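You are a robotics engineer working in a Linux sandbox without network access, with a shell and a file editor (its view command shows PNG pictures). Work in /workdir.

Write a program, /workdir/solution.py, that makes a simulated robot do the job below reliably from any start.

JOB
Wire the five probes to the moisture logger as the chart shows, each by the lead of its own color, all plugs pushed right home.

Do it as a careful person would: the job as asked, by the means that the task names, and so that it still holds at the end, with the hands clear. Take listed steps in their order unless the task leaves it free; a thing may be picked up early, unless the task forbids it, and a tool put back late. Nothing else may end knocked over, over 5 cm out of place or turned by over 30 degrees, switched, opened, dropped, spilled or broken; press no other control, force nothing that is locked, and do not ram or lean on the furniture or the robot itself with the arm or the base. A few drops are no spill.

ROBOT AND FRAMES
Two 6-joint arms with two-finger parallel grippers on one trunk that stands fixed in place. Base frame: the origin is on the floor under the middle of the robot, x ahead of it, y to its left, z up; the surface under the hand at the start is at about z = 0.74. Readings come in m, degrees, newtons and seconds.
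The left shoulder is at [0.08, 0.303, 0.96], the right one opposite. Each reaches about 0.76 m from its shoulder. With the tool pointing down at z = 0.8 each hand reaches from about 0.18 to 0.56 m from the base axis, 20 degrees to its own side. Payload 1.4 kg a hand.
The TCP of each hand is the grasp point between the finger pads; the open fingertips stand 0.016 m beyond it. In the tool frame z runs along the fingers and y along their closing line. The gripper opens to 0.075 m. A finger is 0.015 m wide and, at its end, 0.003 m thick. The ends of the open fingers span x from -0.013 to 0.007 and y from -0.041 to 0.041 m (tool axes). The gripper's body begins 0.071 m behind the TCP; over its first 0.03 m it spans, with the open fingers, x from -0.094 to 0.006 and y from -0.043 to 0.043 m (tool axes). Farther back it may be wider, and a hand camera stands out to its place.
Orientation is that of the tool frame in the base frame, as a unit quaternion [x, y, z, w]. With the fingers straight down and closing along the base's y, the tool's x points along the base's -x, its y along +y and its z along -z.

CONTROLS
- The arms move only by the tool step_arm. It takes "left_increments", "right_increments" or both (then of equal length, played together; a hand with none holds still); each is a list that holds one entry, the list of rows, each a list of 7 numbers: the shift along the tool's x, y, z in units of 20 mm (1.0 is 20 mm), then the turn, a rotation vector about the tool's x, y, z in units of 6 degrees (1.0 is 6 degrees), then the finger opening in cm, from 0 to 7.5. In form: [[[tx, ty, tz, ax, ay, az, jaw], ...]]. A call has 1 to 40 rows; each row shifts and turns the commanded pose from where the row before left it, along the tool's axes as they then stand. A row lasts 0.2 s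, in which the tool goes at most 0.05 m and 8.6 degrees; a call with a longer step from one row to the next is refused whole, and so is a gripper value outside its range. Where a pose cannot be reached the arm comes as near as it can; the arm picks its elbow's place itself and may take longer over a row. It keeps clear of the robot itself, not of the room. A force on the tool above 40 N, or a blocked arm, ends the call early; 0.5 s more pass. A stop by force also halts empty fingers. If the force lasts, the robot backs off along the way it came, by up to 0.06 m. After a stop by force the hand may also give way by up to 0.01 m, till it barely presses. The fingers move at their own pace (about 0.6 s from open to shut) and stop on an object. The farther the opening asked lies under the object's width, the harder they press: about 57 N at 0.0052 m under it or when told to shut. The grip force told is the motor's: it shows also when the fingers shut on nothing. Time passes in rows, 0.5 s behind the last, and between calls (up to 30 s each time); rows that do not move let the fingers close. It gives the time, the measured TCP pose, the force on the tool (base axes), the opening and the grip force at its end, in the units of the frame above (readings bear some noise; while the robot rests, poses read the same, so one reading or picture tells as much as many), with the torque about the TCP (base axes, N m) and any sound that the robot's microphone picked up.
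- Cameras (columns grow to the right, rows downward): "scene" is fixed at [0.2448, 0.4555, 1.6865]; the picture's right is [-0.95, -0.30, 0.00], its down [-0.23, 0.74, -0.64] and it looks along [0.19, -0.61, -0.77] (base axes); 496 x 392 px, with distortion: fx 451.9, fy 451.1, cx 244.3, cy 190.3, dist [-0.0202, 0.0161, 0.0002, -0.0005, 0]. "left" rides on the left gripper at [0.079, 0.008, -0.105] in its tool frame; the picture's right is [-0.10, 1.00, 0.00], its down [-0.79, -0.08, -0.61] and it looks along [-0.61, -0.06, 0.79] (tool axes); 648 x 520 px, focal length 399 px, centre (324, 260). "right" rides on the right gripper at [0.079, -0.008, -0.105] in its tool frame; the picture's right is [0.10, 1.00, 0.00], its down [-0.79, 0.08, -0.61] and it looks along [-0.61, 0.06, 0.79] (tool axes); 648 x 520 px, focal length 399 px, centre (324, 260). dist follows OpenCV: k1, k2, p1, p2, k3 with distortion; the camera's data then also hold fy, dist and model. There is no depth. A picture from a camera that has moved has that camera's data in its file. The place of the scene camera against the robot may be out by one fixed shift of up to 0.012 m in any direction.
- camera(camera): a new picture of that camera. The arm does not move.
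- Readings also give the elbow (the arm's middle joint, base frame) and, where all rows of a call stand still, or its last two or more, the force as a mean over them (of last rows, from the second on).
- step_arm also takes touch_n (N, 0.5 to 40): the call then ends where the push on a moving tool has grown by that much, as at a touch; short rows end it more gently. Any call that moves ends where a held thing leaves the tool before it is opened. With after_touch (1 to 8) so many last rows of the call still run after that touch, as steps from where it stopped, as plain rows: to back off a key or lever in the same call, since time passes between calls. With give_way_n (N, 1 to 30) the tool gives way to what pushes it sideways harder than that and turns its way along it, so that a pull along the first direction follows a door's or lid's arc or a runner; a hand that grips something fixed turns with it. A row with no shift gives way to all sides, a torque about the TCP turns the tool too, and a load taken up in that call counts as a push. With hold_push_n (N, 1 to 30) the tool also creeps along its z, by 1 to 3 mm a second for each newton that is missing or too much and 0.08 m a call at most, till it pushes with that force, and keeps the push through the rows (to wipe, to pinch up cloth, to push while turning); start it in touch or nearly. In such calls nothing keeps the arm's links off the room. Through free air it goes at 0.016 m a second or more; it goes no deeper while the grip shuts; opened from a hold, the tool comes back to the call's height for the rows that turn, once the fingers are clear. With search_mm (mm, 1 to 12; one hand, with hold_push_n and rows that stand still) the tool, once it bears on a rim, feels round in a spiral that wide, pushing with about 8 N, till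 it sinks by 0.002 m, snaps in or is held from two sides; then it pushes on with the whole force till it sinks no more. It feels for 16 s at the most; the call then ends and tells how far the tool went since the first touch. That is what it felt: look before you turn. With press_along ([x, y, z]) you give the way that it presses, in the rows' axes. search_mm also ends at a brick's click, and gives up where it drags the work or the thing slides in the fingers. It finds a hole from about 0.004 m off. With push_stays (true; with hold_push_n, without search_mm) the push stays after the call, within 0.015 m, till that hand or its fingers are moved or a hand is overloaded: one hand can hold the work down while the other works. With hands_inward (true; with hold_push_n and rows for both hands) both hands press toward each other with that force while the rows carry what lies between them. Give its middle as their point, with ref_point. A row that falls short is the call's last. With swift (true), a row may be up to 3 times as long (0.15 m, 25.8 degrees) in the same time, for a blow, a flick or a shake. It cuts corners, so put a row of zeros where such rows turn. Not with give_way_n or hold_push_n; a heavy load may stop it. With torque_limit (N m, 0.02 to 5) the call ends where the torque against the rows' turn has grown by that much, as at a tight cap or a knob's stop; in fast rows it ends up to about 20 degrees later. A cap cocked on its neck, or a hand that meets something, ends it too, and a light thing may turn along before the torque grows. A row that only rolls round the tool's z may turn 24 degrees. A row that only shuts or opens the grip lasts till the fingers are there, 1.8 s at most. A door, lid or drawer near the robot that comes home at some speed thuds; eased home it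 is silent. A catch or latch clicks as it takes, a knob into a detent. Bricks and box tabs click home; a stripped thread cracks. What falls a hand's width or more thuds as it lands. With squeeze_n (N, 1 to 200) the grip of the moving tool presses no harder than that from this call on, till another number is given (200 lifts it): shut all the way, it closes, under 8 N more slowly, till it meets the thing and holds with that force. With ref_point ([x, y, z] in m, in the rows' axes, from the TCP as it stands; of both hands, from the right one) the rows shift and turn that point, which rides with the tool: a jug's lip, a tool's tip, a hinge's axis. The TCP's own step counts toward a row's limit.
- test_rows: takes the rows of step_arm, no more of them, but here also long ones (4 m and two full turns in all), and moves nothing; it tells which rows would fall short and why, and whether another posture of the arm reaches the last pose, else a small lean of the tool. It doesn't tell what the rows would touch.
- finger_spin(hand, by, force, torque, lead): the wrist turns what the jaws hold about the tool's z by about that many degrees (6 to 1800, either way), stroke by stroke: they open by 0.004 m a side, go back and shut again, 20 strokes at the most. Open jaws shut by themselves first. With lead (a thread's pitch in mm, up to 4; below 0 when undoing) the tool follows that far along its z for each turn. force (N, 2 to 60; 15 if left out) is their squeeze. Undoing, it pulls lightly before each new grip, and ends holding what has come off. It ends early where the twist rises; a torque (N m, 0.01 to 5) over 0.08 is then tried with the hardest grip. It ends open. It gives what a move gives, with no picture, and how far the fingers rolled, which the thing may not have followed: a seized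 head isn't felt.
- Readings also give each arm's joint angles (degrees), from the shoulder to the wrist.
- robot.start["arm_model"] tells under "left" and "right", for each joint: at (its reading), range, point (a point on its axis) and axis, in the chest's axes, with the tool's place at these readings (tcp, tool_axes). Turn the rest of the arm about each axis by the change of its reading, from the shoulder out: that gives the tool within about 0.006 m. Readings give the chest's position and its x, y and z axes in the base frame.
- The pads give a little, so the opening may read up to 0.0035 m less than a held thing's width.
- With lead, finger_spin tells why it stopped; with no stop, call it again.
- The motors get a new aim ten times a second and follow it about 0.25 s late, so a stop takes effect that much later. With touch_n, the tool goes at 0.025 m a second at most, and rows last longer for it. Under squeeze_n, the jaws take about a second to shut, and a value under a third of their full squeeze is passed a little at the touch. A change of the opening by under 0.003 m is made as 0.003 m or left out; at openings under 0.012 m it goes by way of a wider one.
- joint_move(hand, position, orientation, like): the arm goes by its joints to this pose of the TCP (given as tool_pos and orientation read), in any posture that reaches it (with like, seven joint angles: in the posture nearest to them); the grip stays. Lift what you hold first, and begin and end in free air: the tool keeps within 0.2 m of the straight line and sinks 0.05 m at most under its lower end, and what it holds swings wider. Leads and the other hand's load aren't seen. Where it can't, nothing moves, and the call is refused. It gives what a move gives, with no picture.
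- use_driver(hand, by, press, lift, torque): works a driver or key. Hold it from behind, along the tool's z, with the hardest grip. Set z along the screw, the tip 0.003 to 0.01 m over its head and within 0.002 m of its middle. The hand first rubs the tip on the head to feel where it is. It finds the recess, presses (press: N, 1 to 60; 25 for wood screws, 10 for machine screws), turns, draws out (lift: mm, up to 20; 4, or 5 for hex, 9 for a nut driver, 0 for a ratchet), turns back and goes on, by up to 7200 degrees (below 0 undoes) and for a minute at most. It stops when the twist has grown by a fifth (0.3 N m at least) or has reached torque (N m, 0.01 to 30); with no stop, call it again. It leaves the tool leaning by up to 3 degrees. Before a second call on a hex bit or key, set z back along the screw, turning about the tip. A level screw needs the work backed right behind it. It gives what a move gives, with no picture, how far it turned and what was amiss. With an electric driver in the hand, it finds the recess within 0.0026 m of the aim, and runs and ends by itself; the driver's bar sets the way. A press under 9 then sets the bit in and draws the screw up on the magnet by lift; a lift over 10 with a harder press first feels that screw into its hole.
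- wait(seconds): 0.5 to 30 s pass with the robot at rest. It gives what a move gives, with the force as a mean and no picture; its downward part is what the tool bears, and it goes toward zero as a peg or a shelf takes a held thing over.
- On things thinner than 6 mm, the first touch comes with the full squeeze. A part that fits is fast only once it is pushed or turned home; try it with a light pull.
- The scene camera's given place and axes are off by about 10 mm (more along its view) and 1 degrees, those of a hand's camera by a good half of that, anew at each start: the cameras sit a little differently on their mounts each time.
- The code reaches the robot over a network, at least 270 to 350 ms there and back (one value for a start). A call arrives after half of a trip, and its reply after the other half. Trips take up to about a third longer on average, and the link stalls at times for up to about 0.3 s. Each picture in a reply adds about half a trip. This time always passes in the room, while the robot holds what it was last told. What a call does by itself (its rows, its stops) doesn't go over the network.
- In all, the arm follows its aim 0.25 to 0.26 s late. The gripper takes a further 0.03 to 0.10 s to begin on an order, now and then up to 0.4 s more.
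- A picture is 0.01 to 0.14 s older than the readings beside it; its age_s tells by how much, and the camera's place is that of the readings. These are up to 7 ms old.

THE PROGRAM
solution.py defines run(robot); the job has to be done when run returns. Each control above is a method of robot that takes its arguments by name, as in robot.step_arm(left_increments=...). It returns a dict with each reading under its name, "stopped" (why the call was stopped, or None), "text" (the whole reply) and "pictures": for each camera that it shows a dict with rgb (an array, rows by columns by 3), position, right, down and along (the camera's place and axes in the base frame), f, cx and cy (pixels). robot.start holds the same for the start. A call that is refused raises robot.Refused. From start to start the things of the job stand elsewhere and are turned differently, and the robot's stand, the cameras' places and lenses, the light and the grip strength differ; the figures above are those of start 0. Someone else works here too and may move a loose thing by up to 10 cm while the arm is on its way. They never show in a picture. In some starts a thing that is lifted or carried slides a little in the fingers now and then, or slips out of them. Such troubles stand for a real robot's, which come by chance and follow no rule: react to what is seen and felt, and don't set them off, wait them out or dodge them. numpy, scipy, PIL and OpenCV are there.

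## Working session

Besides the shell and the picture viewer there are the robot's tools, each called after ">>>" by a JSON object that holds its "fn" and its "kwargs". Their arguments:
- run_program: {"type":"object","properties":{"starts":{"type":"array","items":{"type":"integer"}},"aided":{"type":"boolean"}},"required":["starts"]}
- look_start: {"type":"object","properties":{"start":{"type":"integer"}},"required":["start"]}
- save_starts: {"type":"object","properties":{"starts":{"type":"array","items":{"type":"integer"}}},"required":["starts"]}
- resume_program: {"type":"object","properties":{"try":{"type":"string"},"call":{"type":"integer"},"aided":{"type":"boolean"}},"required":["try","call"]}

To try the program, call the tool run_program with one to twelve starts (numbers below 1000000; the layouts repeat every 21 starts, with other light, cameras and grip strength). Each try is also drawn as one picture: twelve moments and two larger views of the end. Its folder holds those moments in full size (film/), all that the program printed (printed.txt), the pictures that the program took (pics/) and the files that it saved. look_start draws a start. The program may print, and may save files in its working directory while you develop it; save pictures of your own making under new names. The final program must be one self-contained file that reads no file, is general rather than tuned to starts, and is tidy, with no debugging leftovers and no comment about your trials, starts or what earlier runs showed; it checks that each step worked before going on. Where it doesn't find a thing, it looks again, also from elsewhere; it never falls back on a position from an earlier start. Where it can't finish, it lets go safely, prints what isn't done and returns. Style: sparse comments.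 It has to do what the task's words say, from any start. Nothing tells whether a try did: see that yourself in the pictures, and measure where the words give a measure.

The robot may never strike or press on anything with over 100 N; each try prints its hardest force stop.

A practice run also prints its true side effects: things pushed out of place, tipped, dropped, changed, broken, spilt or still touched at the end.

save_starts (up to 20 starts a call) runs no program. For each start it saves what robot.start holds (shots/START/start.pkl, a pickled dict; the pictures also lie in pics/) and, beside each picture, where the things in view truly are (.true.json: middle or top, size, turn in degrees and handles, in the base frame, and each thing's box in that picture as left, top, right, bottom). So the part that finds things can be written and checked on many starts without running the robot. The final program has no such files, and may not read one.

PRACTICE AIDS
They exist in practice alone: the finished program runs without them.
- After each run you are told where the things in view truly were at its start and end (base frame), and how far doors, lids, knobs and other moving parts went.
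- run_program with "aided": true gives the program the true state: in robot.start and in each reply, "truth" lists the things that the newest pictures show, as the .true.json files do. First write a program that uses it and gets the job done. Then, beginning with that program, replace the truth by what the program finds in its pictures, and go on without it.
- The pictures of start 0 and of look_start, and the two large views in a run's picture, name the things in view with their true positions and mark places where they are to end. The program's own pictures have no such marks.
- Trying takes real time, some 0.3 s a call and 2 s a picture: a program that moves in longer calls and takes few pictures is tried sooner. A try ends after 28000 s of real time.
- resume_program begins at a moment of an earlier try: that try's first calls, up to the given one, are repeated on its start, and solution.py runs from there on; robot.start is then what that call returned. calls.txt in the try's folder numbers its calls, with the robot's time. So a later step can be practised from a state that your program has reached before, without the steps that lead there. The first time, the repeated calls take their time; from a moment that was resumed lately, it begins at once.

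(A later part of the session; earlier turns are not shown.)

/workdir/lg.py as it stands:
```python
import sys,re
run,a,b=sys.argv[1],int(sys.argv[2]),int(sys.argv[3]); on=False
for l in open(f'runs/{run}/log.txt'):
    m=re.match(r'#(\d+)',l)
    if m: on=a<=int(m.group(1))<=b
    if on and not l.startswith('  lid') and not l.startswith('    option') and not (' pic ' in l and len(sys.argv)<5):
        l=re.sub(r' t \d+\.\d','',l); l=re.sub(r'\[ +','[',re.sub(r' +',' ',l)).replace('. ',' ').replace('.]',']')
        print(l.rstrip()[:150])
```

>>> {"fn": "run_program", "kwargs": {"starts": [0,1,2,3,4,5,6,7,8,9], "aided": true}}

```text
start 0: the program ran to its end; ended at 780 s after 316 calls; force stops 0; side effects: none; picture: runs/020_start0/film.png
truly, at the start (base frame, m): blue probe lead middle [0.395, -0.561, 0.743]; blue probe plug middle [0.35, -0.442, 0.746], turned 19.0 degrees; blue probe plug middle [0.397, -0.433, 0.746], turned 34.0 degrees; green probe lead middle [0.666, -0.275, 0.743]; green probe plug middle [0.614, -0.166, 0.746], turned -161.0 degrees; green probe plug middle [0.657, -0.144, 0.746], turned -159.0 degrees; yellow probe lead middle [0.361, -0.073, 0.743]; yellow probe plug middle [0.328, 0.04, 0.746], turned 141.0 degrees; yellow probe plug middle [0.376, 0.043, 0.746], turned 10.0 degrees; white probe lead middle [0.593, 0.059, 0.743]; white probe plug middle [0.502, 0.153, 0.746], turned -171.0 degrees; white probe plug middle [0.547, 0.167, 0.746], turned -171.0 degrees; red probe lead middle [0.689, -0.582, 0.743]; red probe plug middle [0.669, -0.456, 0.746], turned 37.0 degrees; red probe plug middle [0.718, -0.458, 0.746], turned 168.0 degrees; moisture logger middle [0.379, -0.265, 0.762], turned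 -89.0 degrees
truly, at the end (base frame, m): blue probe lead middle [0.526, -0.432, 0.748]; blue probe plug middle [0.459, -0.299, 0.747], turned 22.0 degrees; blue probe plug middle [0.394, -0.43, 0.747], turned -125.0 degrees; green probe lead middle [0.643, -0.303, 0.755]; green probe plug middle [0.501, -0.296, 0.797], turned 85.0 degrees; green probe plug middle [0.658, -0.143, 0.747], turned -171.0 degrees; yellow probe lead middle [0.462, -0.122, 0.805]; yellow probe plug middle [0.384, -0.268, 0.797], turned 63.0 degrees; white probe lead middle [0.426, -0.041, 0.768]; white probe plug middle [0.3, -0.009, 0.747], turned 50.0 degrees; red probe lead middle [0.379, -0.386, 0.768]; red probe plug middle [0.457, -0.263, 0.757], turned 162.0 degrees; red probe plug middle [0.505, -0.485, 0.746], turned 65.0 degrees; oak test block middle [0.508, 0.014, 0.775], turned -97.0 degrees; air probe stand middle [0.486, -0.569, 0.775], turned -109.0 degrees; door slab core middle [0.496, -0.423, 0.775], turned -95.0 degrees

start 1: the program ran to its end; ended at 832 s after 340 calls; force stops 0; side effects: none; picture: runs/020_start1/film.png
truly, at the start (base frame, m): blue probe lead middle [0.373, -0.512, 0.743]; blue probe plug middle [0.366, -0.385, 0.746], turned -1.0 degrees; blue probe plug middle [0.413, -0.391, 0.746], turned 23.0 degrees; green probe lead middle [0.648, -0.265, 0.743]; green probe plug middle [0.593, -0.154, 0.746], turned -165.0 degrees; green probe plug middle [0.637, -0.135, 0.746], turned -162.0 degrees; yellow probe lead middle [0.382, 0.097, 0.743]; yellow probe plug middle [0.35, 0.221, 0.746], turned 36.0 degrees; yellow probe plug middle [0.398, 0.224, 0.746], turned 15.0 degrees; white probe lead middle [0.568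, 0.168, 0.743]; white probe plug middle [0.472, 0.243, 0.746], turned 166.0 degrees; white probe plug middle [0.52, 0.24, 0.746], turned 161.0 degrees; red probe lead middle [0.616, -0.634, 0.743]; red probe plug middle [0.594, -0.509, 0.746], turned -170.0 degrees; air probe stand middle [0.467, -0.498, 0.775], turned -86.0 degrees; door slab core middle [0.506, -0.348, 0.775], turned -78.0 degrees
truly, at the end (base frame, m): blue probe lead middle [0.554, -0.414, 0.765]; blue probe plug middle [0.499, -0.302, 0.796], turned -145.0 degrees; blue probe plug middle [0.429, -0.375, 0.747], turned -109.0 degrees; green probe lead middle [0.592, -0.284, 0.743]; green probe plug middle [0.451, -0.237, 0.746], turned 72.0 degrees; green probe plug middle [0.641, -0.128, 0.747], turned 24.0 degrees; yellow probe lead middle [0.465, -0.188, 0.793]; yellow probe plug middle [0.392, -0.208, 0.797], turned -81.0 degrees; yellow probe plug middle [0.536, -0.268, 0.757], turned -101.0 degrees; white probe lead middle [0.568, 0.117, 0.76]; white probe plug middle [0.496, 0.01, 0.748], turned 61.0 degrees; white probe plug middle [0.493, 0.245, 0.747], turned 158.0 degrees; red probe lead middle [0.389, -0.219, 0.809]; red probe plug middle [0.476, -0.159, 0.768], turned -67.0 degrees; red probe plug middle [0.445, -0.127, 0.758], turned -35.0 degrees; window slab core middle [0.506, -0.069, 0.775], turned -93.0 degrees

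start 2: the program ran to its end; ended at 820 s after 340 calls; force stops 0; side effects: none; picture: runs/020_start2/film.png
truly, at the start (base frame, m): blue probe lead middle [0.455, -0.617, 0.743]; blue probe plug middle [0.362, -0.528, 0.746], turned 42.0 degrees; blue probe plug middle [0.402, -0.5, 0.746], turned 47.0 degrees; green probe lead middle [0.632, -0.365, 0.743]; green probe plug middle [0.606, -0.252, 0.746], turned -170.0 degrees; green probe plug middle [0.652, -0.239, 0.746], turned -168.0 degrees; yellow probe lead middle [0.325, -0.08, 0.743]; yellow probe plug middle [0.367, 0.041, 0.746], turned -29.0 degrees; yellow probe plug middle [0.409, 0.017, 0.746], turned -29.0 degrees; white probe lead middle [0.585, -0.104, 0.743]; white probe plug middle [0.595, 0.024, 0.746], turned 152.0 degrees; white probe plug middle [0.641, 0.009, 0.746], turned 155.0 degrees; red probe lead middle [0.601, -0.585, 0.743]; red probe plug middle [0.629, -0.461, 0.746], turned 173.0 degrees; moisture logger middle [0.386, -0.266, 0.762], turned -91.0 degrees; long walnut block middle [0.352, 0.595, 0.749], turned -91.0 degrees
truly, at the end (base frame, m): blue probe lead middle [0.544, -0.528, 0.749]; blue probe plug middle [0.559, -0.377, 0.747], turned 6.0 degrees; blue probe plug middle [0.412, -0.484, 0.747], turned 43.0 degrees; green probe lead middle [0.507, -0.291, 0.755]; green probe plug middle [0.408, -0.164, 0.792], turned 44.0 degrees; green probe plug middle [0.663, -0.225, 0.747], turned 136.0 degrees; yellow probe lead middle [0.357, -0.16, 0.789]; yellow probe plug middle [0.391, -0.266, 0.797], turned 44.0 degrees; yellow probe plug middle [0.444, -0.033, 0.747], turned 155.0 degrees; white probe lead middle [0.51, -0.146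, 0.756]; white probe plug middle [0.45, -0.252, 0.758], turned 46.0 degrees; red probe lead middle [0.415, -0.419, 0.765]; red probe plug middle [0.568, -0.457, 0.746], turned -73.0 degrees; red probe plug middle [0.426, -0.25, 0.793], turned -23.0 degrees; air probe stand middle [0.509, -0.537, 0.775], turned -93.0 degrees; door slab core middle [0.5, -0.425, 0.775], turned -90.0 degrees

start 3: the program ran to its end; ended at 883 s after 365 calls; force stops 0; side effects: none; picture: runs/020_start3/film.png
truly, at the start (base frame, m): blue probe lead middle [0.292, -0.562, 0.737]; blue probe plug middle [0.341, -0.443, 0.746], turned -35.0 degrees; blue probe plug middle [0.38, -0.471, 0.746], turned -35.0 degrees; green probe lead middle [0.662, -0.324, 0.743]; green probe plug middle [0.585, -0.222, 0.746], turned -171.0 degrees; green probe plug middle [0.628, -0.2, 0.746], turned -162.0 degrees; yellow probe lead middle [0.415, 0.11, 0.743]; yellow probe plug middle [0.435, 0.215, 0.746], turned 148.0 degrees; yellow probe plug middle [0.483, 0.219, 0.746], turned 9.0 degrees; white probe lead middle [0.697, -0.001, 0.743]; white probe plug middle [0.625, 0.1, 0.746], turned -156.0 degrees; white probe plug middle [0.666, 0.126, 0.746], turned -154.0 degrees; red probe lead middle [0.618, -0.549, 0.743]; red probe plug middle [0.645, -0.425, 0.746], turned 14.0 degrees; red probe plug middle [0.689, -0.444, 0.746], turned 146.0 degrees; moisture logger middle [0.378, -0.22, 0.762], turned -89.0 degrees
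truly, at the end (base frame, m): blue probe lead middle [0.364, -0.322, 0.765]; blue probe plug middle [0.438, -0.481, 0.746], turned 30.0 degrees; green probe lead middle [0.46, -0.298, 0.755]; green probe plug middle [0.571, -0.218, 0.747], turned -48.0 degrees; yellow probe lead middle [0.376, -0.128, 0.784]; yellow probe plug middle [0.473, -0.046, 0.8], turned -30.0 degrees; yellow probe plug middle [0.383, -0.22, 0.797], turned 64.0 degrees; white probe lead middle [0.567, -0.077, 0.763]; white probe plug middle [0.642, 0.088, 0.747], turned 168.0 degrees; red probe lead middle [0.557, -0.231, 0.763]; red probe plug middle [0.5, -0.091, 0.802], turned 8.0 degrees; red probe plug middle [0.682, -0.319, 0.747], turned -143.0 degrees; door slab core middle [0.504, -0.372, 0.775], turned -95.0 degrees; middle slab core middle [0.491, -0.208, 0.775], turned -87.0 degrees; moisture logger middle [0.378, -0.221, 0.762], turned -89.0 degrees; air probe stand middle [0.481, -0.54, 0.775], turned -124.0 degrees

start 4: the program ran to its end; ended at 825 s after 325 calls; force stops 0; side effects: none; picture: runs/020_start4/film.png
truly, at the start (base frame, m): blue probe lead middle [0.347, -0.551, 0.743]; blue probe plug middle [0.346, -0.423, 0.746], turned -4.0 degrees; blue probe plug middle [0.393, -0.432, 0.746], turned 21.0 degrees; green probe lead middle [0.642, -0.258, 0.743]; green probe plug middle [0.601, -0.137, 0.746], turned 170.0 degrees; green probe plug middle [0.648, -0.13, 0.746], turned 180.0 degrees; yellow probe lead middle [0.396, 0.098, 0.743]; yellow probe plug middle [0.361, 0.221, 0.746], turned 37.0 degrees; yellow probe plug middle [0.409, 0.225, 0.746], turned 17.0 degrees; white probe lead middle [0.655, 0.017, 0.743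]; white probe plug middle [0.6, 0.119, 0.746], turned -153.0 degrees; white probe plug middle [0.639, 0.147, 0.746], turned -156.0 degrees; red probe lead middle [0.592, -0.564, 0.743]; red probe plug middle [0.597, -0.436, 0.746], turned 25.0 degrees; red probe plug middle [0.644, -0.447, 0.746], turned 156.0 degrees; moisture logger middle [0.375, -0.22, 0.762], turned -90.0 degrees
truly, at the end (base frame, m): blue probe lead middle [0.516, -0.378, 0.758]; blue probe plug middle [0.356, -0.401, 0.747], turned 92.0 degrees; blue probe plug middle [0.479, -0.246, 0.797], turned 47.0 degrees; green probe lead middle [0.557, -0.274, 0.754]; green probe plug middle [0.384, -0.279, 0.793], turned 119.0 degrees; green probe plug middle [0.646, -0.124, 0.747], turned 153.0 degrees; yellow probe lead middle [0.463, -0.086, 0.794]; yellow probe plug middle [0.592, 0.064, 0.756], turned -46.0 degrees; yellow probe plug middle [0.38, -0.22, 0.797], turned 30.0 degrees; white probe lead middle [0.493, -0.08, 0.791]; red probe lead middle [0.501, -0.396, 0.743]; red probe plug middle [0.449, -0.23, 0.747], turned -173.0 degrees; red probe plug middle [0.675, -0.42, 0.746], turned -84.0 degrees; door slab core middle [0.51, -0.358, 0.775], turned -90.0 degrees; air probe stand middle [0.503, -0.513, 0.775], turned -97.0 degrees; middle slab core middle [0.509, -0.236, 0.775], turned -90.0 degrees

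start 5: the program ran to its end; ended at 674 s after 273 calls; force stops 0; side effects: none; picture: runs/020_start5/film.png
truly, at the start (base frame, m): blue probe lead middle [0.448, -0.598, 0.743]; blue probe plug middle [0.386, -0.487, 0.746], turned 25.0 degrees; blue probe plug middle [0.431, -0.472, 0.746], turned 49.0 degrees; green probe lead middle [0.641, -0.21, 0.743]; green probe plug middle [0.653, -0.081, 0.746], turned 154.0 degrees; green probe plug middle [0.698, -0.099, 0.746], turned 152.0 degrees; yellow probe lead middle [0.436, 0.0, 0.743]; yellow probe plug middle [0.385, 0.117, 0.746], turned 45.0 degrees; yellow probe plug middle [0.431, 0.127, 0.746], turned 24.0 degrees; white probe lead middle [0.684, -0.037, 0.743]; white probe plug middle [0.722, 0.085, 0.746], turned 125.0 degrees; white probe plug middle [0.765, 0.062, 0.746], turned 138.0 degrees; red probe lead middle [0.66, -0.611, 0.743]; red probe plug middle [0.636, -0.486, 0.746], turned 39.0 degrees; red probe plug middle [0.684, -0.486, 0.746], turned 170.0 degrees; air probe stand middle [0.52, -0.485, 0.775], turned -92.0 degrees
truly, at the end (base frame, m): blue probe lead middle [0.596, -0.411, 0.769]; blue probe plug middle [0.588, -0.222, 0.797], turned -9.0 degrees; blue probe plug middle [0.461, -0.541, 0.748], turned -76.0 degrees; green probe lead middle [0.65, -0.209, 0.743]; green probe plug middle [0.653, -0.081, 0.746], turned 156.0 degrees; green probe plug middle [0.703, -0.093, 0.746], turned 159.0 degrees; yellow probe lead middle [0.5, -0.181, 0.803]; yellow probe plug middle [0.438, -0.228, 0.797], turned 70.0 degrees; yellow probe plug middle [0.559, -0.222, 0.801], turned -69.0 degrees; white probe lead middle [0.684, -0.037, 0.743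]; white probe plug middle [0.765, 0.062, 0.746], turned 138.0 degrees; red probe lead middle [0.606, -0.399, 0.767]; red probe plug middle [0.65, -0.273, 0.75], turned 176.0 degrees; red probe plug middle [0.741, -0.455, 0.747], turned 72.0 degrees; middle slab core middle [0.555, -0.244, 0.775], turned -82.0 degrees; door slab core middle [0.567, -0.371, 0.775], turned -92.0 degrees

start 6: the program ran to its end; ended at 927 s after 375 calls; force stops 0; side effects: none; picture: runs/020_start6/film.png
truly, at the start (base frame, m): blue probe lead middle [0.375, -0.514, 0.743]; blue probe plug middle [0.39, -0.387, 0.746], turned -11.0 degrees; blue probe plug middle [0.435, -0.401, 0.746], turned 5.0 degrees; green probe lead middle [0.693, -0.216, 0.743]; green probe plug middle [0.629, -0.105, 0.746], turned -178.0 degrees; green probe plug middle [0.675, -0.089, 0.746], turned -169.0 degrees; yellow probe lead middle [0.335, 0.066, 0.735]; yellow probe plug middle [0.391, 0.181, 0.747], turned -40.0 degrees; yellow probe plug middle [0.428, 0.151, 0.746], turned -39.0 degrees; white probe lead middle [0.495, 0.156, 0.743]; white probe plug middle [0.55, 0.272, 0.746], turned 114.0 degrees; white probe plug middle [0.588, 0.243, 0.746], turned 129.0 degrees; red probe lead middle [0.669, -0.604, 0.743]; red probe plug middle [0.635, -0.481, 0.746], turned 43.0 degrees; red probe plug middle [0.683, -0.477, 0.746], turned 174.0 degrees; moisture logger middle [0.426, -0.216, 0.762], turned -89.0 degrees
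truly, at the end (base frame, m): blue probe lead middle [0.529, -0.499, 0.751]; blue probe plug middle [0.473, -0.39, 0.747], turned -8.0 degrees; blue probe plug middle [0.457, -0.395, 0.747], turned -83.0 degrees; green probe lead middle [0.693, -0.215, 0.743]; green probe plug middle [0.629, -0.105, 0.747], turned 134.0 degrees; green probe plug middle [0.68, -0.087, 0.746], turned -174.0 degrees; yellow probe lead middle [0.479, -0.061, 0.81]; yellow probe plug middle [0.431, -0.216, 0.797], turned 36.0 degrees; yellow probe plug middle [0.437, 0.132, 0.754], turned -111.0 degrees; white probe lead middle [0.5, 0.049, 0.796]; white probe plug middle [0.466, -0.024, 0.75], turned 71.0 degrees; white probe plug middle [0.576, -0.033, 0.749], turned 76.0 degrees; red probe lead middle [0.427, -0.3, 0.766]; red probe plug middle [0.451, -0.122, 0.792], turned 163.0 degrees; air probe stand middle [0.527, -0.502, 0.775], turned -107.0 degrees; door slab core middle [0.557, -0.358, 0.775], turned -76.0 degrees

start 7: the program ran to its end; ended at 929 s after 396 calls; force stops 0; side effects: none; picture: runs/020_start7/film.png
truly, at the start (base frame, m): blue probe lead middle [0.314, -0.591, 0.742]; blue probe plug middle [0.335, -0.465, 0.746], turned -21.0 degrees; blue probe plug middle [0.38, -0.482, 0.746], turned -21.0 degrees; green probe lead middle [0.679, -0.357, 0.743]; green probe plug middle [0.65, -0.232, 0.746], turned 165.0 degrees; green probe plug middle [0.698, -0.23, 0.746], turned 174.0 degrees; yellow probe lead middle [0.312, -0.033, 0.742]; yellow probe plug middle [0.321, 0.095, 0.746], turned -15.0 degrees; yellow probe plug middle [0.367, 0.082, 0.746], turned -15.0 degrees; white probe lead middle [0.572, 0.126, 0.743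]; white probe plug middle [0.488, 0.19, 0.746], turned 137.0 degrees; white probe plug middle [0.529, 0.164, 0.747], turned -156.0 degrees; red probe lead middle [0.595, -0.511, 0.743]; red probe plug middle [0.641, -0.392, 0.746], turned -6.0 degrees; red probe plug middle [0.682, -0.418, 0.746], turned 137.0 degrees; moisture logger middle [0.38, -0.231, 0.762], turned -88.0 degrees
truly, at the end (base frame, m): blue probe lead middle [0.498, -0.559, 0.749]; blue probe plug middle [0.446, -0.442, 0.747], turned -143.0 degrees; blue probe plug middle [0.404, -0.475, 0.747], turned 94.0 degrees; green probe lead middle [0.516, -0.076, 0.783]; green probe plug middle [0.518, -0.178, 0.746], turned -138.0 degrees; green probe plug middle [0.651, -0.15, 0.749], turned -108.0 degrees; yellow probe lead middle [0.349, -0.156, 0.781]; yellow probe plug middle [0.453, -0.055, 0.747], turned -76.0 degrees; yellow probe plug middle [0.385, -0.231, 0.797], turned 51.0 degrees; white probe lead middle [0.549, 0.056, 0.774]; white probe plug middle [0.462, -0.027, 0.759], turned -22.0 degrees; white probe plug middle [0.508, 0.157, 0.747], turned -49.0 degrees; red probe lead middle [0.577, -0.081, 0.765]; red probe plug middle [0.479, -0.176, 0.748], turned 84.0 degrees; red probe plug middle [0.476, -0.122, 0.805], turned 85.0 degrees; window slab core middle [0.507, -0.092, 0.775], turned -93.0 degrees

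start 8: the program ran to its end; ended at 735 s after 289 calls; force stops 0; side effects: none; picture: runs/020_start8/film.png
truly, at the start (base frame, m): blue probe lead middle [0.401, -0.534, 0.743]; blue probe plug middle [0.346, -0.421, 0.746], turned 22.0 degrees; blue probe plug middle [0.391, -0.405, 0.746], turned 30.0 degrees; green probe lead middle [0.674, -0.326, 0.743]; green probe plug middle [0.606, -0.218, 0.746], turned -177.0 degrees; green probe plug middle [0.651, -0.2, 0.746], turned -167.0 degrees; yellow probe lead middle [0.363, 0.028, 0.743]; yellow probe plug middle [0.359, 0.156, 0.746], turned 23.0 degrees; yellow probe plug middle [0.406, 0.149, 0.746], turned 2.0 degrees; white probe lead middle [0.67, 0.03, 0.743]; white probe plug middle [0.614, 0.136, 0.746], turned -158.0 degrees; white probe plug middle [0.655, 0.16, 0.746], turned -159.0 degrees; red probe lead middle [0.663, -0.571, 0.743]; red probe plug middle [0.61, -0.455, 0.746], turned 52.0 degrees; red probe plug middle [0.657, -0.443, 0.746], turned -177.0 degrees; moisture logger middle [0.378, -0.213, 0.762], turned -95.0 degrees
truly, at the end (base frame, m): blue probe lead middle [0.517, -0.38, 0.754]; blue probe plug middle [0.366, -0.4, 0.747], turned -87.0 degrees; blue probe plug middle [0.455, -0.262, 0.746], turned -118.0 degrees; green probe lead middle [0.66, -0.25, 0.765]; green probe plug middle [0.568, -0.221, 0.746], turned 43.0 degrees; green probe plug middle [0.529, -0.262, 0.797], turned 103.0 degrees; yellow probe lead middle [0.439, -0.148, 0.801]; yellow probe plug middle [0.383, -0.214, 0.797], turned 66.0 degrees; yellow probe plug middle [0.323, -0.083, 0.759], turned -84.0 degrees; white probe lead middle [0.67, 0.03, 0.743];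 white probe plug middle [0.614, 0.136, 0.746], turned -158.0 degrees; white probe plug middle [0.655, 0.16, 0.746], turned -159.0 degrees; red probe lead middle [0.541, -0.363, 0.78]; red probe plug middle [0.56, -0.204, 0.795], turned 153.0 degrees; red probe plug middle [0.692, -0.407, 0.747], turned 84.0 degrees; middle slab core middle [0.507, -0.229, 0.775], turned -83.0 degrees

start 9: the program ran to its end; ended at 716 s after 304 calls; force stops 1, the hardest at 40 N; side effects: none; picture: runs/020_start9/film.png
truly, at the start (base frame, m): blue probe lead middle [0.323, -0.563, 0.743]; blue probe plug middle [0.339, -0.436, 0.746], turned -13.0 degrees; blue probe plug middle [0.385, -0.451, 0.746], turned 1.0 degrees; green probe lead middle [0.634, -0.32, 0.743]; green probe plug middle [0.603, -0.196, 0.746], turned 166.0 degrees; green probe plug middle [0.651, -0.193, 0.746], turned 175.0 degrees; yellow probe lead middle [0.362, -0.051, 0.743]; yellow probe plug middle [0.322, 0.047, 0.746], turned 124.0 degrees; yellow probe plug middle [0.369, 0.057, 0.746], turned 19.0 degrees; white probe lead middle [0.718, -0.052, 0.743]; white probe plug middle [0.715, 0.075, 0.746], turned 151.0 degrees; white probe plug middle [0.762, 0.068, 0.746], turned 160.0 degrees; red probe lead middle [0.599, -0.558, 0.743]; red probe plug middle [0.582, -0.431, 0.746], turned 34.0 degrees; red probe plug middle [0.63, -0.434, 0.746], turned 166.0 degrees; moisture logger middle [0.378, -0.23, 0.762], turned -88.0 degrees
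truly, at the end (base frame, m): blue probe lead middle [0.526, -0.495, 0.762]; blue probe plug middle [0.511, -0.363, 0.826], turned -25.0 degrees; blue probe plug middle [0.407, -0.44, 0.746], turned 42.0 degrees; green probe lead middle [0.52, -0.239, 0.772]; green probe plug middle [0.465, -0.114, 0.758], turned -115.0 degrees; green probe plug middle [0.657, -0.177, 0.747], turned 131.0 degrees; yellow probe lead middle [0.463, -0.147, 0.826]; yellow probe plug middle [0.504, 0.018, 0.797], turned -14.0 degrees; yellow probe plug middle [0.383, -0.229, 0.797], turned 82.0 degrees; white probe lead middle [0.718, -0.052, 0.743]; white probe plug middle [0.715, 0.075, 0.746], turned 151.0 degrees; white probe plug middle [0.762, 0.068, 0.746], turned 160.0 degrees; red probe lead middle [0.582, -0.411, 0.758]; red probe plug middle [0.446, -0.453, 0.749], turned 154.0 degrees; red probe plug middle [0.48, -0.381, 0.819], turned 136.0 degrees; door slab core middle [0.5, -0.375, 0.775], turned -90.0 degrees
```

```bash
cd /workdir; awk 'NR%6==0' v/mon.txt | head -12; python3 dg.py 020_ | sed -e 's/ ! chaos.*//' | cut -c1-170 | grep -v "^[0-9]* . ([^G]*$" | awk '/==/{printf "\n%s",$2; next} {sub(/ [a-z] \(.*\)v[0-9]+/,""); printf " | %s",$0}' 
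```

```text
06:53:46 2325 0.29 0.17 0.09 4/177 6023
06:56:46 3251 1.70 1.49 0.66 2/178 6060
06:59:47 3265 0.81 1.02 0.61 3/178 6098
07:02:47 3267 0.40 0.79 0.60 1/179 6135
07:05:47 2400 0.48 0.70 0.60 2/164 6200
07:08:47 664 0.19 0.48 0.53 2/133 6290
07:11:47 420 0.37 0.35 0.46 2/128 6455

runs/020_start0 | 52 port:5.6 GR[-25,0,15][-1,0,-1] 69 W 54 53 54 54 54 58 W 48 25 35 Ht1...pppppp SEATED | 124 GL[0,0,0][0,-1,0] | 147 GL[0,0,-12][-1,3,1] | 173 GR[180,24,0][1,-1,-1] | 200 GR[0,-16,0][1,1,0] | 224 GR[0,0,0][3,-3,1] | 248 GL[180,0,0][-1,-1,2] | 275 logger GR[180,16,0] | 283 logger
runs/020_start1 | 49 port:21.4 GL[0,0,0][1,-2,4] put[361,-27] | 72 port:13.0 GR[0,0,0][0,0,2] 82? 82? 82? FAILED put[394,-6] | 99 port:8.4 GR[0,0,8][0,-1,0] 74 W 50 42 29 19 15 Ht1..ppp SEATED | 149 GR[0,0,0] | 156 GL[180,0,0][0,0,3] | 182 GR[0,-8,-12][-1,0,1] | 210 GR[0,-8,-12][2,1,1] | 232 GR[0,0,0][0,-3,3] | 256 GL[0,0,0][3,-1,3] | 289 GR[180,0,0][0,0,1] | 313 GR[180,0,-12][0,-1,1]
runs/020_start2 | 53 port:inf GR[180,0,0][-2,1,1] put[381,-78] | 74 port:2.2 GR[0,0,15][-2,1,2] 68 W 54 54 54 46 15 14 Ht2...ppp SEATED | 132 GL[0,-16,0][0,-1,-1] | 157 GR[160,16,-41] ! replan 18.6[0,-3,1] | 191 GR[180,16,0][0,-2,2] | 216 GR[0,-8,0][1,1,3] | 241 GR[0,0,0][-1,1,3] | 266 w v12 | 294 GL[0,-16,0][-2,1,-1] | 321 GR[180,0,-12][-2,-1,0] MISS
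runs/020_start3 | 49 port:29.3 GL[180,0,0][-1,1,4] put[357,-18] | 74 port:16.0 GR[0,0,15][-1,0,0] 68 W 54 54 54 54 54 66 W 46 37 29 18 17 Ht1...pppppp SEATED | 150 GR[180,16,0][-1,-2,0] | 176 GL[0,-8,-41] | 184 GR[0,-24,0][-1,2,0] | 212 GR[180,16,0][1,1,0] | 235 GR[0,0,0][0,-5,3] | 259 GL[0,-8,-24][2,2,1] | 288 y v11 | 314 GR[180,-24,-41][0,2,0]
runs/020_start4 | 49 port:inf GR[180,8,-33][-2,-4,-1] put[351,-27] | 74 port:12.1 GR[0,0,15][-1,3,1] 71 W 53 51 49 47 40 35 Ht1..p SEATED | 126 GL[0,0,0][0,1,2] | 153 GL[0,0,-33][0,2,0] | 183 GR[0,-8,-12][-2,6,-3] | 205 GR[0,-8,0][0,2,1] | 229 GR[0,0,0][2,-3,4] | 254 GL[180,16,12][-1,-2,0] | 284 y v11 | 310 GR[160,8,-33][0,0,-1] MISS
runs/020_start5 | 51 port:9.4 GR[-12,0,0][0,0,0] 84 W 26? 53? 27? 85 W 48 36 19 16 Ht1..pp SEATED | 110 GL[0,0,0][2,-2,4] | 141 GL[-160,24,-41][0,-3,0] MISS | 156 GR[0,-24,0][-2,0,0] | 182 GR[160,31,-41][1,-3,1] MISS | 201 GR[0,0,0][0,-2,3] | 226 GL[-160,24,-41][0,-1,0] MISS | 243 logger GR[180,8,-12][2,0,-1] | 266 GR[180,16,-12]
runs/020_start6 | 51 port:22.9 GL[0,0,0][0,-2,4] put[398,-28] | 73 port:6.2 GR[0,0,8][-2,-1,2] 76 W 54 54 54? 72 W 47 39 18 15 Ht1...pp SEATED | 139 GL[0,0,0][1,-1,4] | 163 GL[180,8,0][-2,2,1] | 187 GR[180,16,0][1,-1,0] | 216 GR[0,-31,0][1,2,2] MISS | 231 GR[0,0,0][0,-3,3] | 255 GL[180,0,-12][-2,-2,-1] | 310 GL[0,0,0][2,1,4] | 339 r v12
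runs/020_start7 | 49 port:16.7 GL[0,0,15][0,-1,-2] 68 W 54 53 54 54 54 73 W 54 54 54 54 53 72 W 53 54 52 46 REACH@117 72 FAILED put[372,-18] | 128 sock port:10.7 GR[0,-12,-15][0,2,0] 105 W 33 31? 30? 28? 28? 27? 117? FAILED put[344,49] | 172 port:2.7 GR[0,0,8][-1,-1,1] 76 W 53? 54? 54? 76 W 47 37 19 17 Ht2..p SEATED | 231 GL[-160,0,-41] | 236 GL[180,0,0][1,-1,2] | 259 GR[180,-16,0] | 268 GR[0,-16,0][-1,0,0] | 291 GR[0,0,0][1,-4,4] | 314 GL[0,0,0][-1,-1,0] | 341 logger GL[-160,0,-41] | 345 logger GR[180,-8,0][-1,2,1]
runs/020_start8 | 49 port:19.0 GR[180,0,-24][1,-2,0] put[400,-11] | 74 port:6.3 GR[0,0,15][-2,-1,0] 67 W 54 52 49 48 42 36 Ht1...pp SEATED | 132 GL[0,-8,0][-1,0,1] | 157 GL[0,0,-41] | 165 GR[0,-8,-24][0,2,2] | 192 GR[0,-24,0][-1,-3,0] | 217 GR[0,0,0][0,-1,3] | 245 GL[0,0,-41] | 253 GL[0,0,-33] REACH@261 | 261 GR[180,8,-24][3,-1,1]
runs/020_start9 | 53 port:4.3 GR[-12,0,15][-2,-1,1] 68 W 50 40 24 23 Ht1...pp SEATED | 103 GL[0,0,0][2,0,2] | 126 GL[-40,-31,-41][-3,2,1] MISS | 148 GR[0,-16,0][-2,0,1] | 173 GR[0,-8,-12][2,-4,4] | 199 GR[0,0,0][1,-2,2] | 221 GL[-40,-31,-41][-2,2,0] MISS | 254 GR[-20,24,-41][3,1,-3] STOP@289 STOP@293
```

```bash
cd /workdir && python3 lg.py 020_start0 58 112 | sed -e 's/lag \[[^]]*\]//' | cut -c1-110 | head -70
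```

```text
#58 right p [396.2 -106.8 907.6]  F [-7.8 -4.5 -2.6] open 75.1 0.1 elbow 71.1 71.1
located yellow [316.1 37.1 746.5][-9.9 99.5] [364.3 40.1 746.5][-11.4 99.3] 3 views TRUE [328 40 746]90 [376 4
plan yellow port 5.6
grasp right 0.0065 [316.1 37.1 746.5] cost 2.3 [-25 0 15] 0.03691665566436979
#60 right p [325.3 19.9 813.1]  F [1.3 -0.4 3 ] open 37.0 0.0 elbow 98.9 98.8
 seen 61 (array([0.8, -0.1, 0 ]), array([-1., 100]))
#62 right p [321.4 28.3 777.6]  F [0.7 -0.2 2 ] open 37.0 0.1 elbow 102.8 102.9
 seen 63 (array([0.1, -1.6, 0 ]), array([-2.6, 100 ]))
#64 right p [319.4 27 769.3]  F [0.8 -1.2 2.9] open 37.0 0.0 elbow 103.4 103.4
#65 right p [318.6 30.1 756.9]  F [0.6 -2.8 6.9] open 37.0 0.4 elbow 103.7 103.5
 off [-0.9 -0.1 -0.6]
#66 right p [318 30.5 756.9]  F [0.5 -2.5 6.2] open 11.9 20.1 elbow 103.7 103.8
#67 right p [318 30.5 756.9]  F [0.5 -2.8 6.6] open 11.9 19.9 elbow 103.7 103.8
#68 right p [324.2 17.7 812.6]  F [-1.8 -0.5 -4 ] open 11.9 19.9 elbow 101.9 101.9
 holds True 0.0119
 held 69 yellow alpha 69.9 [5.1 0.8] score 9.2 TRUE 75
wall [368.1 -149.7 768.3] [1.2 -100 ]
#70 right p [361.9 -111.8 841.7]  F [-0.7 0.3 2.6] open 11.9 20.2 elbow 107.3 107.3
#71 right p [367.2 -108.7 841.4]  F [-0.2 1.3 2.1] open 11.9 20.7 elbow 107.3 107.2
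#72 right p [362.7 -112.5 791.5]  F [0.4 1.6 3.3] open 11.9 19.8 elbow 112.2 112.1
#73 right p [364.9 -110.6 790.5]  F [0.9 1 2.7] open 11.9 19.8 elbow 112.5 112.6
#74 right p [369.5 -126.5 808.1]  F [-0.5 6.1 -4.9] open 11.9 19.4 elbow 114.3 114.3
 stage 0.6
 held 75 yellow alpha 54.0 [3.9 0.8] score 8.1 TRUE 76
#76 right p [369.2 -127.4 810.5]  F [4.9 9.2 -3.3] open 11.9 19.9 elbow 114.6 114.6
 stage 0.8
 held 77 yellow alpha 53.0 [3.6 0.8] score 7.8 TRUE 76
#78 right p [370.2 -130.2 815.1]  F [4.6 9.8 -2.6] open 11.9 20.3 elbow 114.3 114.3
 stage 1.0
 held 79 yellow alpha 54.0 [4.3 0.7] score 9.1 TRUE 70
#80 right p [370.4 -130.7 814.8]  F [3.7 10.9 -1.5] open 11.9 19.5 elbow 114.4 114.4
 stage 1.2
 held 81 yellow alpha 54.0 [4.5 0.8] score 8.9 TRUE 70
#82 right p [371.9 -134 814 ]  F [-0.1 9.8 2.4] open 11.9 19.7 elbow 114.5 114.5
 stage 1.4
 held 83 yellow alpha 54.0 [4.5 0.7] score 9.5 TRUE 68
#84 right p [372.7 -113.4 813.9]  F [-5.3 -2.9 0.7] open 11.9 19.7 elbow 112.4 112.5
#85 right p [372.9 -113.1 813.7]  F [-3.7 -2.8 0.3] open 11.6 57.1 elbow 112.4 112.3
#86 right p [372.6 -95 864.2]  F [0 -1.5 -3.9] open 11.6 57.2 elbow 104.2 104.2
 held 87 yellow alpha 58.0 [4.5 0.7] score 9.8 TRUE 70
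wall [368.1 -149.7 768.3] [1.2 -100 ]
#88 right p [367 -103.4 841.5]  F [-5.8 -5.3 -0.1] open 11.6 56.3 elbow 96.0 95.9
#89 right p [362.9 -108.6 791.4]  F [0.5 1.8 2 ] open 11.6 57.1 elbow 100.9 100.8
#90 right p [366.2 -106.5 789.7]  F [0.9 2.1 2.5] open 12.2 9.8 elbow 101.0 101.1
#91 right p [368.4 -138.6 804.5]  F [2.7 6.2 -2.1] open 12.4 6.9 elbow 111.7 111.7
 stage 0.6
 held 92 yellow alpha 48.0 [4.5 0.7] score 9.7 TRUE -23/43
#93 right p [370.2 -146.2 806.6]  F [3.3 5.8 -1.4] open 12.4 6.8 elbow 113.3 113.3
 stage 0.8
 held 94 yellow alpha 25.0 [2.4 0.8] score 9.0 TRUE -8/32
#95 right p [370.1 -128.3 806.5]  F [-5.7 -3.6 -0.5] open 12.4 6.7 elbow 111.1 111.2
#96 right p [369.6 -128 806.6]  F [-4.7 -3.6 -0.1] open 11.6 57.2 elbow 111.0 111.1
#97 right p [370.2 -106.8 856.8]  F [-0.3 -1.3 -2.4] open 11.6 56.9 elbow 102.8 102.9
 held 98 yellow alpha 35.0 [3.9 0.6] score 10.1 TRUE -12/36
#99 right p [367.7 -275.4 844.2]  F [0.5 0.4 3.3] open 11.6 57.3 elbow 133.2 133.2
 hole 100 [0.8 -2.4 -0 ] seat 1.5 true [0.383, -0.263, 0.827] tilt 1 yaw 62.0
#101 right p [375.4 -274.3 833.2]  F [-6.1 -0.6 0.5] open 11.6 56.6 elbow 132.3 132.3
 steer [-3 -0.6]
#102 right p [376.2 -274.6 833.5]  F [-1.7 -0.1 0.2] open 11.6 57.1 elbow 132.3 132.3
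 steer [-1.3 -1.3]
#103 right p [376.7 -274.8 833.6]  F [-0.3 -0.9 -0.1] open 11.6 56.8 elbow 132.2 132.3
 steer [-0.1 -1.5]
#104 right p [376.5 -275.2 833.7]  F [1.1 -0.5 -0.3] open 11.6 57.3 elbow 132.2 132.3
 steer [-0.8 -2.7]
#105 right p [376.6 -275 833.7]  F [-0.8 -0.3 -1.3] open 11.6 57.0 elbow 132.2 132.3
#106 right p [373.8 -275.3 827.2]  F [-3.8 0.5 7 ] open 11.6 57.7 elbow 132.3 132.3
#107 right p [374.1 -275.5 826.8]  F [-5.8 0.5 8.8] open 11.6 57.2 elbow 132.0 132.0
 offset 108 [6.2 -0.2] score 0.93 shift [-0.6 -0.2] tip [1.4 2.1 2.1] true [0.389, -0.263, 0.811] tilt 3 yaw 6
#109 right p [377.2 -275.2 834 ]  F [3.1 -0.4 -1.8] open 11.6 57.3 elbow 131.8 131.8
 steer [11.7 16.9]
```

```bash
cd /workdir && for s in 0 1 2 3 4 5 6 7 8 9; do grep -E "steer|offset|pressed|push " runs/020_start$s/log.txt | sed -E -e 's/ score.*tip/ tip/' -e 's/true.*tilt/t/' -e 's/ yaw.*//' -e 's/  steer /s/' -e 's/  offset [0-9]+/ OFF/' -e 's/ +/ /g' -e 's/\. / /g' -e 's/ tip \[[^]]*\]//' -e 's/ push ([0-9]+).*/p\1/' | tr -d '\n' | cut -c1-420; echo; done
```

```text
s[-3 -0.6]s[-1.3 -1.3]s[-0.1 -1.5]s[-0.8 -2.7] OFF [ 6.2 -0.2] t 3s[11.7 16.9]s[-1.1 2 ]s[-0.3 0.7] OFF [-4.2 -0.2] t 4 pressed -6.5 OFF [-11.2 -0.3] t 4p16p19p22p25p24p24

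s[-2.1 -6.1]s[ 4.6 -4 ]s[0.7 0.3] OFF [-3.8 0.2] t 1 pressed -5.1 OFF [-7.5 0.2] t 1p16p19p22

s[-0.7 -3.7]s[-0.1 -1.8]s[ 0.1 -1.5]s[-0.3 -2.5] OFF [7.4 0 ] t 2s[ 8.7 17.3]s[1.4 2.4]s[ 0.2 -1.5]s[-0 1.9] OFF [-2.2 0.1] t 4 pressed -6.6 OFF [-6.4 0.1] t 4p16p19p22

s[ 1.5 -4.2]s[-3.4 -4.2]s[-2 -2.8]s[-1.4 0.2] OFF [ 6.8 -0.6] t 2s[10.9 14.1]s[-1.7 -0.5]s[0.9 0.5]s[-0 1.1] OFF [-1.7 0.8] t 4 pressed -6.5 OFF [-7.3 0.3] t 4p16p19p22p25p24p24

s[-3 -0.9]s[-2.5 -1.3]s[ 5.1 -3.8]s[ 0.9 -3 ] OFF [0.1 1.7] t 1 pressed -10.6 OFF [-13.9 -0.3] t 1p16

s[-0.3 -0.7] OFF [-1.8 1.2] t 0 pressed -8.8 OFF [-8.5 0.4] t 1p16p19

s[-4.5 1.1]s[-1.2 -1.5]s[-1.2 0.2]s[-1 -1.5] OFF [ 5.6 -1.4] t 2s[ 9.7 13.1]s[4.1 5 ]s[-4.6 -5.1]s[ 0.6 -0.2] OFF [-2.9 -0 ] t 3 pressed -6.9 OFF [-7.6 -0 ] t 3p16p19

s[-2.9 -3.1]s[-1.6 -2.3]s[ 5.8 -0.6]s[-1.8 1.8] OFF [-4.6 0.3] t 0 pressed -5.3 OFF [-8.9 0.3] t 0p16

s[-6 -6.]s[ 0.9 -4.8]s[-0.4 -1.5]s[-0.1 0.4] OFF [-1.2 2.8] t 2s[-6.2 3.4]s[-5.6 -0.2]s[-1.5 2.3]s[ 7.2 -2 ] OFF [-4.9 -0 ] t 1 pressed -9.1 OFF [-13.5 -0.3] t 1p16p19

s[ 6.7 -6.3]s[ 0.1 -5.2]s[ 0.1 -1.3]s[ 0.2 -0.1] OFF [5.5 1.6] t 2s[ 2.1 14.6]s[-1.4 2 ]s[-0.6 -2.7]s[ 0.1 -1.2] OFF [-3.6 0.1] t 3 pressed -8.1 OFF [-8.6 0 ] t 3p16p19
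```

```bash
cd /workdir && f(){ python3 lg.py $1 $2 $3 | sed -e 's/elbow [0-9.]* /e/' -e 's/array//g' | cut -c1-135; echo; }; f 020_start5 143 156; f 020_start6 219 231 | tail -12; f 020_start4 313 325 | tail -12; f 020_start2 323 340 | tail -12
```

```text
#143 left p [592.9 140.8 900.2] lag [-0.2 1.3 0.4 -0.6 -0.5 0.7] F [1.4 -1 2.8] open 74.9 0.1 e52.9
located white [700 98.7 746.5][45 89.3] [741.2 77.5 746.5][44.7 89.5] 1 views TRUE [722 85 746]90 [765 62 746]90
grasp left 0.0065 [700 98.7 746.5] cost 14.2 [-160 24 -41] 0.035374313277004105
#145 left p [644.2 81.6 799.1] lag [0.3 1.3 0.2 -0.7 0.9 0.6] F [-1.4 1.5 2.4] open 35.1 0.1 e60.1
 seen 146 (([-4.6, -9.6, 0 ]), ([70.2, 71.2]))
#147 left p [666.1 90.8 778.7] lag [-0 1.2 -0.6 -1.4 -0.5 -0.5] F [-11.7 4.3 2.7] open 35.1 0.0 e60.8
 seen 148 (([-6.1, 1.1, 0 ]), ([37.3, 92.8]))
#149 left p [669.1 77.5 773.5] lag [0.3 2 -2.2 2 1.3 1.2] F [-14.8 7.6 2 ] open 35.1 0.0 e43.8
#150 left p [670.2 81 768.3] lag [0.1 1.4 -0.8 0.4 1 0.6] F [-14.7 7.5 1.7] open 35.1 0.1 e40.6
#151 left p [678.5 81.9 760 ] lag [-0.3 1.4 -1 0.5 -0.8 -0.7] F [-16.2 7 2.5] open 35.1 0.1 e36.4
 off [-0.2 -2.6 0.4]
#152 left p [679 82 754.8] lag [-0.3 1.3 -0.4 -0.9 -0.7 -0.6] F [-14.9 6.1 3 ] open 35.1 0.0 e35.8
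#153 left p [681.2 81.2 756 ] lag [-0.2 1.2 -0.3 -0.2 -0.5 -0.1] F [-11 4.8 2 ] open 0.0 2.0 e35.8
#154 left p [681.3 81.3 756 ] lag [-0.2 1.2 -0.3 -0.2 -0.5 -0.1] F [-9.2 4.4 1.8] open 0.0 2.2 e35.7
 holds False 0.0
#155 left p [681 81.3 752.5] lag [-0.2 0.8 -0.2 0 -0.4 -0.2] F [4.9 -4.4 2.7] open 24.2 0.2 e35.7
#156 left p [681.3 81.3 793.7] lag [-0.2 -1.8 -1.7 1.9 -0.4 -0.1] F [-1.5 0.2 -4.5] open 24.2 0.0 e34.3
CHECKPOINT 156

#224 right p [648.7 -104.4 772.8] lag [0.1 1.1 1.1 -1 0.9 0.9] F [2.1 0 3.3] open 29.8 0.1 e58.0
#225 right p [653.7 -106.3 771.3] lag [-0.2 0.8 -0.2 -0.8 0.9 0.5] F [-12.7 -2.7 1.8] open 29.8 0.1 e57.0
#226 right p [657.9 -103 758.1] lag [0 1.1 -0.5 0.5 0.6 -0.7] F [-13.7 -3.9 2.2] open 29.8 0.0 e53.5
 off [0.7 2.1 1.8]
#227 right p [658.6 -104.9 757.8] lag [-0.2 1.7 1.3 -1.4 -0.7 -0.2] F [-2 -0.5 3.9] open 29.8 0.0 e53.5
#228 right p [663.5 -102.4 759.7] lag [-0.1 1.6 0.9 0.9 0.1 -0.1] F [0.3 0.3 3.3] open 0.0 0.5 e53.9
#229 right p [663.5 -102.4 759.6] lag [-0.1 1.6 0.9 0.9 0.1 -0.1] F [0.1 -0.6 4 ] open 0.0 0.1 e53.9
 holds False 0.0
#230 right p [662.1 -102.2 757.8] lag [-0.2 1.6 0.8 0.8 0 -0.3] F [-1.2 -0.1 2.9] open 24.2 0.0 e54.0
#231 right p [661.5 -102.1 798.9] lag [-0.2 -1.8 -1.5 1.7 0.1 -0.2] F [-2.5 -0.7 -3.9] open 24.2 0.1 e52.8
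CHECKPOINT 231

 seen 317 (([-8.5, 0.8, 0 ]), ([100 , 2.6]))
#318 right p [630.2 -423.1 780.7] lag [0.1 1.5 -1.4 -1 0.5 0.4] F [-11 3.2 0.1] open 36.0 0.0 e62.4
 seen 319
#320 right p [633.7 -423.9 773.6] lag [0.1 1.7 -1.5 -1 0.5 0.5] F [-11.6 2.9 1.7] open 36.0 0.0 e61.1
#321 right p [642.6 -422.2 759.1] lag [0.2 1.7 -1.2 -1 0.3 0.5] F [-12 2.4 1.9] open 36.0 0.1 e57.3
 off [-0.3 -0.1 -0.7]
#322 right p [647.5 -423.8 762.8] lag [0.2 1.7 -0.9 -0.2 0.3 0.5] F [-14.2 3.3 2.3] open 0.7 0.1 e56.9
#323 right p [647.6 -423.8 762.8] lag [0.3 1.8 -1 0 0.3 0.5] F [-13.7 2.9 2.5] open 0.7 0.0 e57.1
 holds False 0.0007
#324 right p [649.2 -425.1 764.2] lag [0.3 1.7 -0.8 0.2 0.1 0.4] F [4.9 -1.2 -0.8] open 23.8 0.1 e56.8
#325 right p [650.8 -424 807.5] lag [0.2 -1.9 -1 1.5 0.2 0.4] F [-1.2 0.5 -4 ] open 23.8 0.3 e53.5

#332 right p [546.3 -488.3 782.1] lag [0.2 1 -0.5 -1.3 0.6 0.5] F [-12.7 4.9 1.2] open 31.0 0.1 e42.7
 seen 333 (([-1.4, 3.2, 0 ]), ([99.8, -5.8]))
#334 right p [543.3 -486.7 766.2] lag [0.3 -2 1.6 -1.2 0.2 0.6] F [14 -6.2 -0.9] open 31.0 0.0 e45.3
#335 right p [545.5 -485.1 767.2] lag [0.3 -2 1 -0.7 -0.7 0.5] F [10.5 -4.1 -0.7] open 31.0 0.0 e46.5
#336 right p [549.6 -486.4 757.4] lag [0.3 1.6 -1.2 -0.6 -0.6 -0.6] F [-12.7 3.6 0.8] open 31.0 0.5 e45.4
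 off [-1.7 -0.8 0 ]
#337 right p [551.5 -487.6 756.8] lag [0.3 1.2 -0.5 -0.6 -0.7 -0.3] F [-13.5 3.9 1.1] open 1.8 26.3 e44.7
#338 right p [551.8 -487.2 756.8] lag [0.2 1 -0.2 -0.8 -0.6 -0.3] F [-13.1 4.4 0.8] open 1.8 27.6 e44.4
 holds False 0.0018
#339 right p [554.4 -487.9 757 ] lag [0.3 1.2 -0.5 0.1 -0.5 -0.3] F [2.6 -2.5 1.2] open 23.8 0.0 e44.7
#340 right p [556 -488.1 800.8] lag [0.2 -2 -0.7 1.1 -0.5 -0.4] F [-0.3 0 -3.4] open 23.8 0.1 e38.1
```

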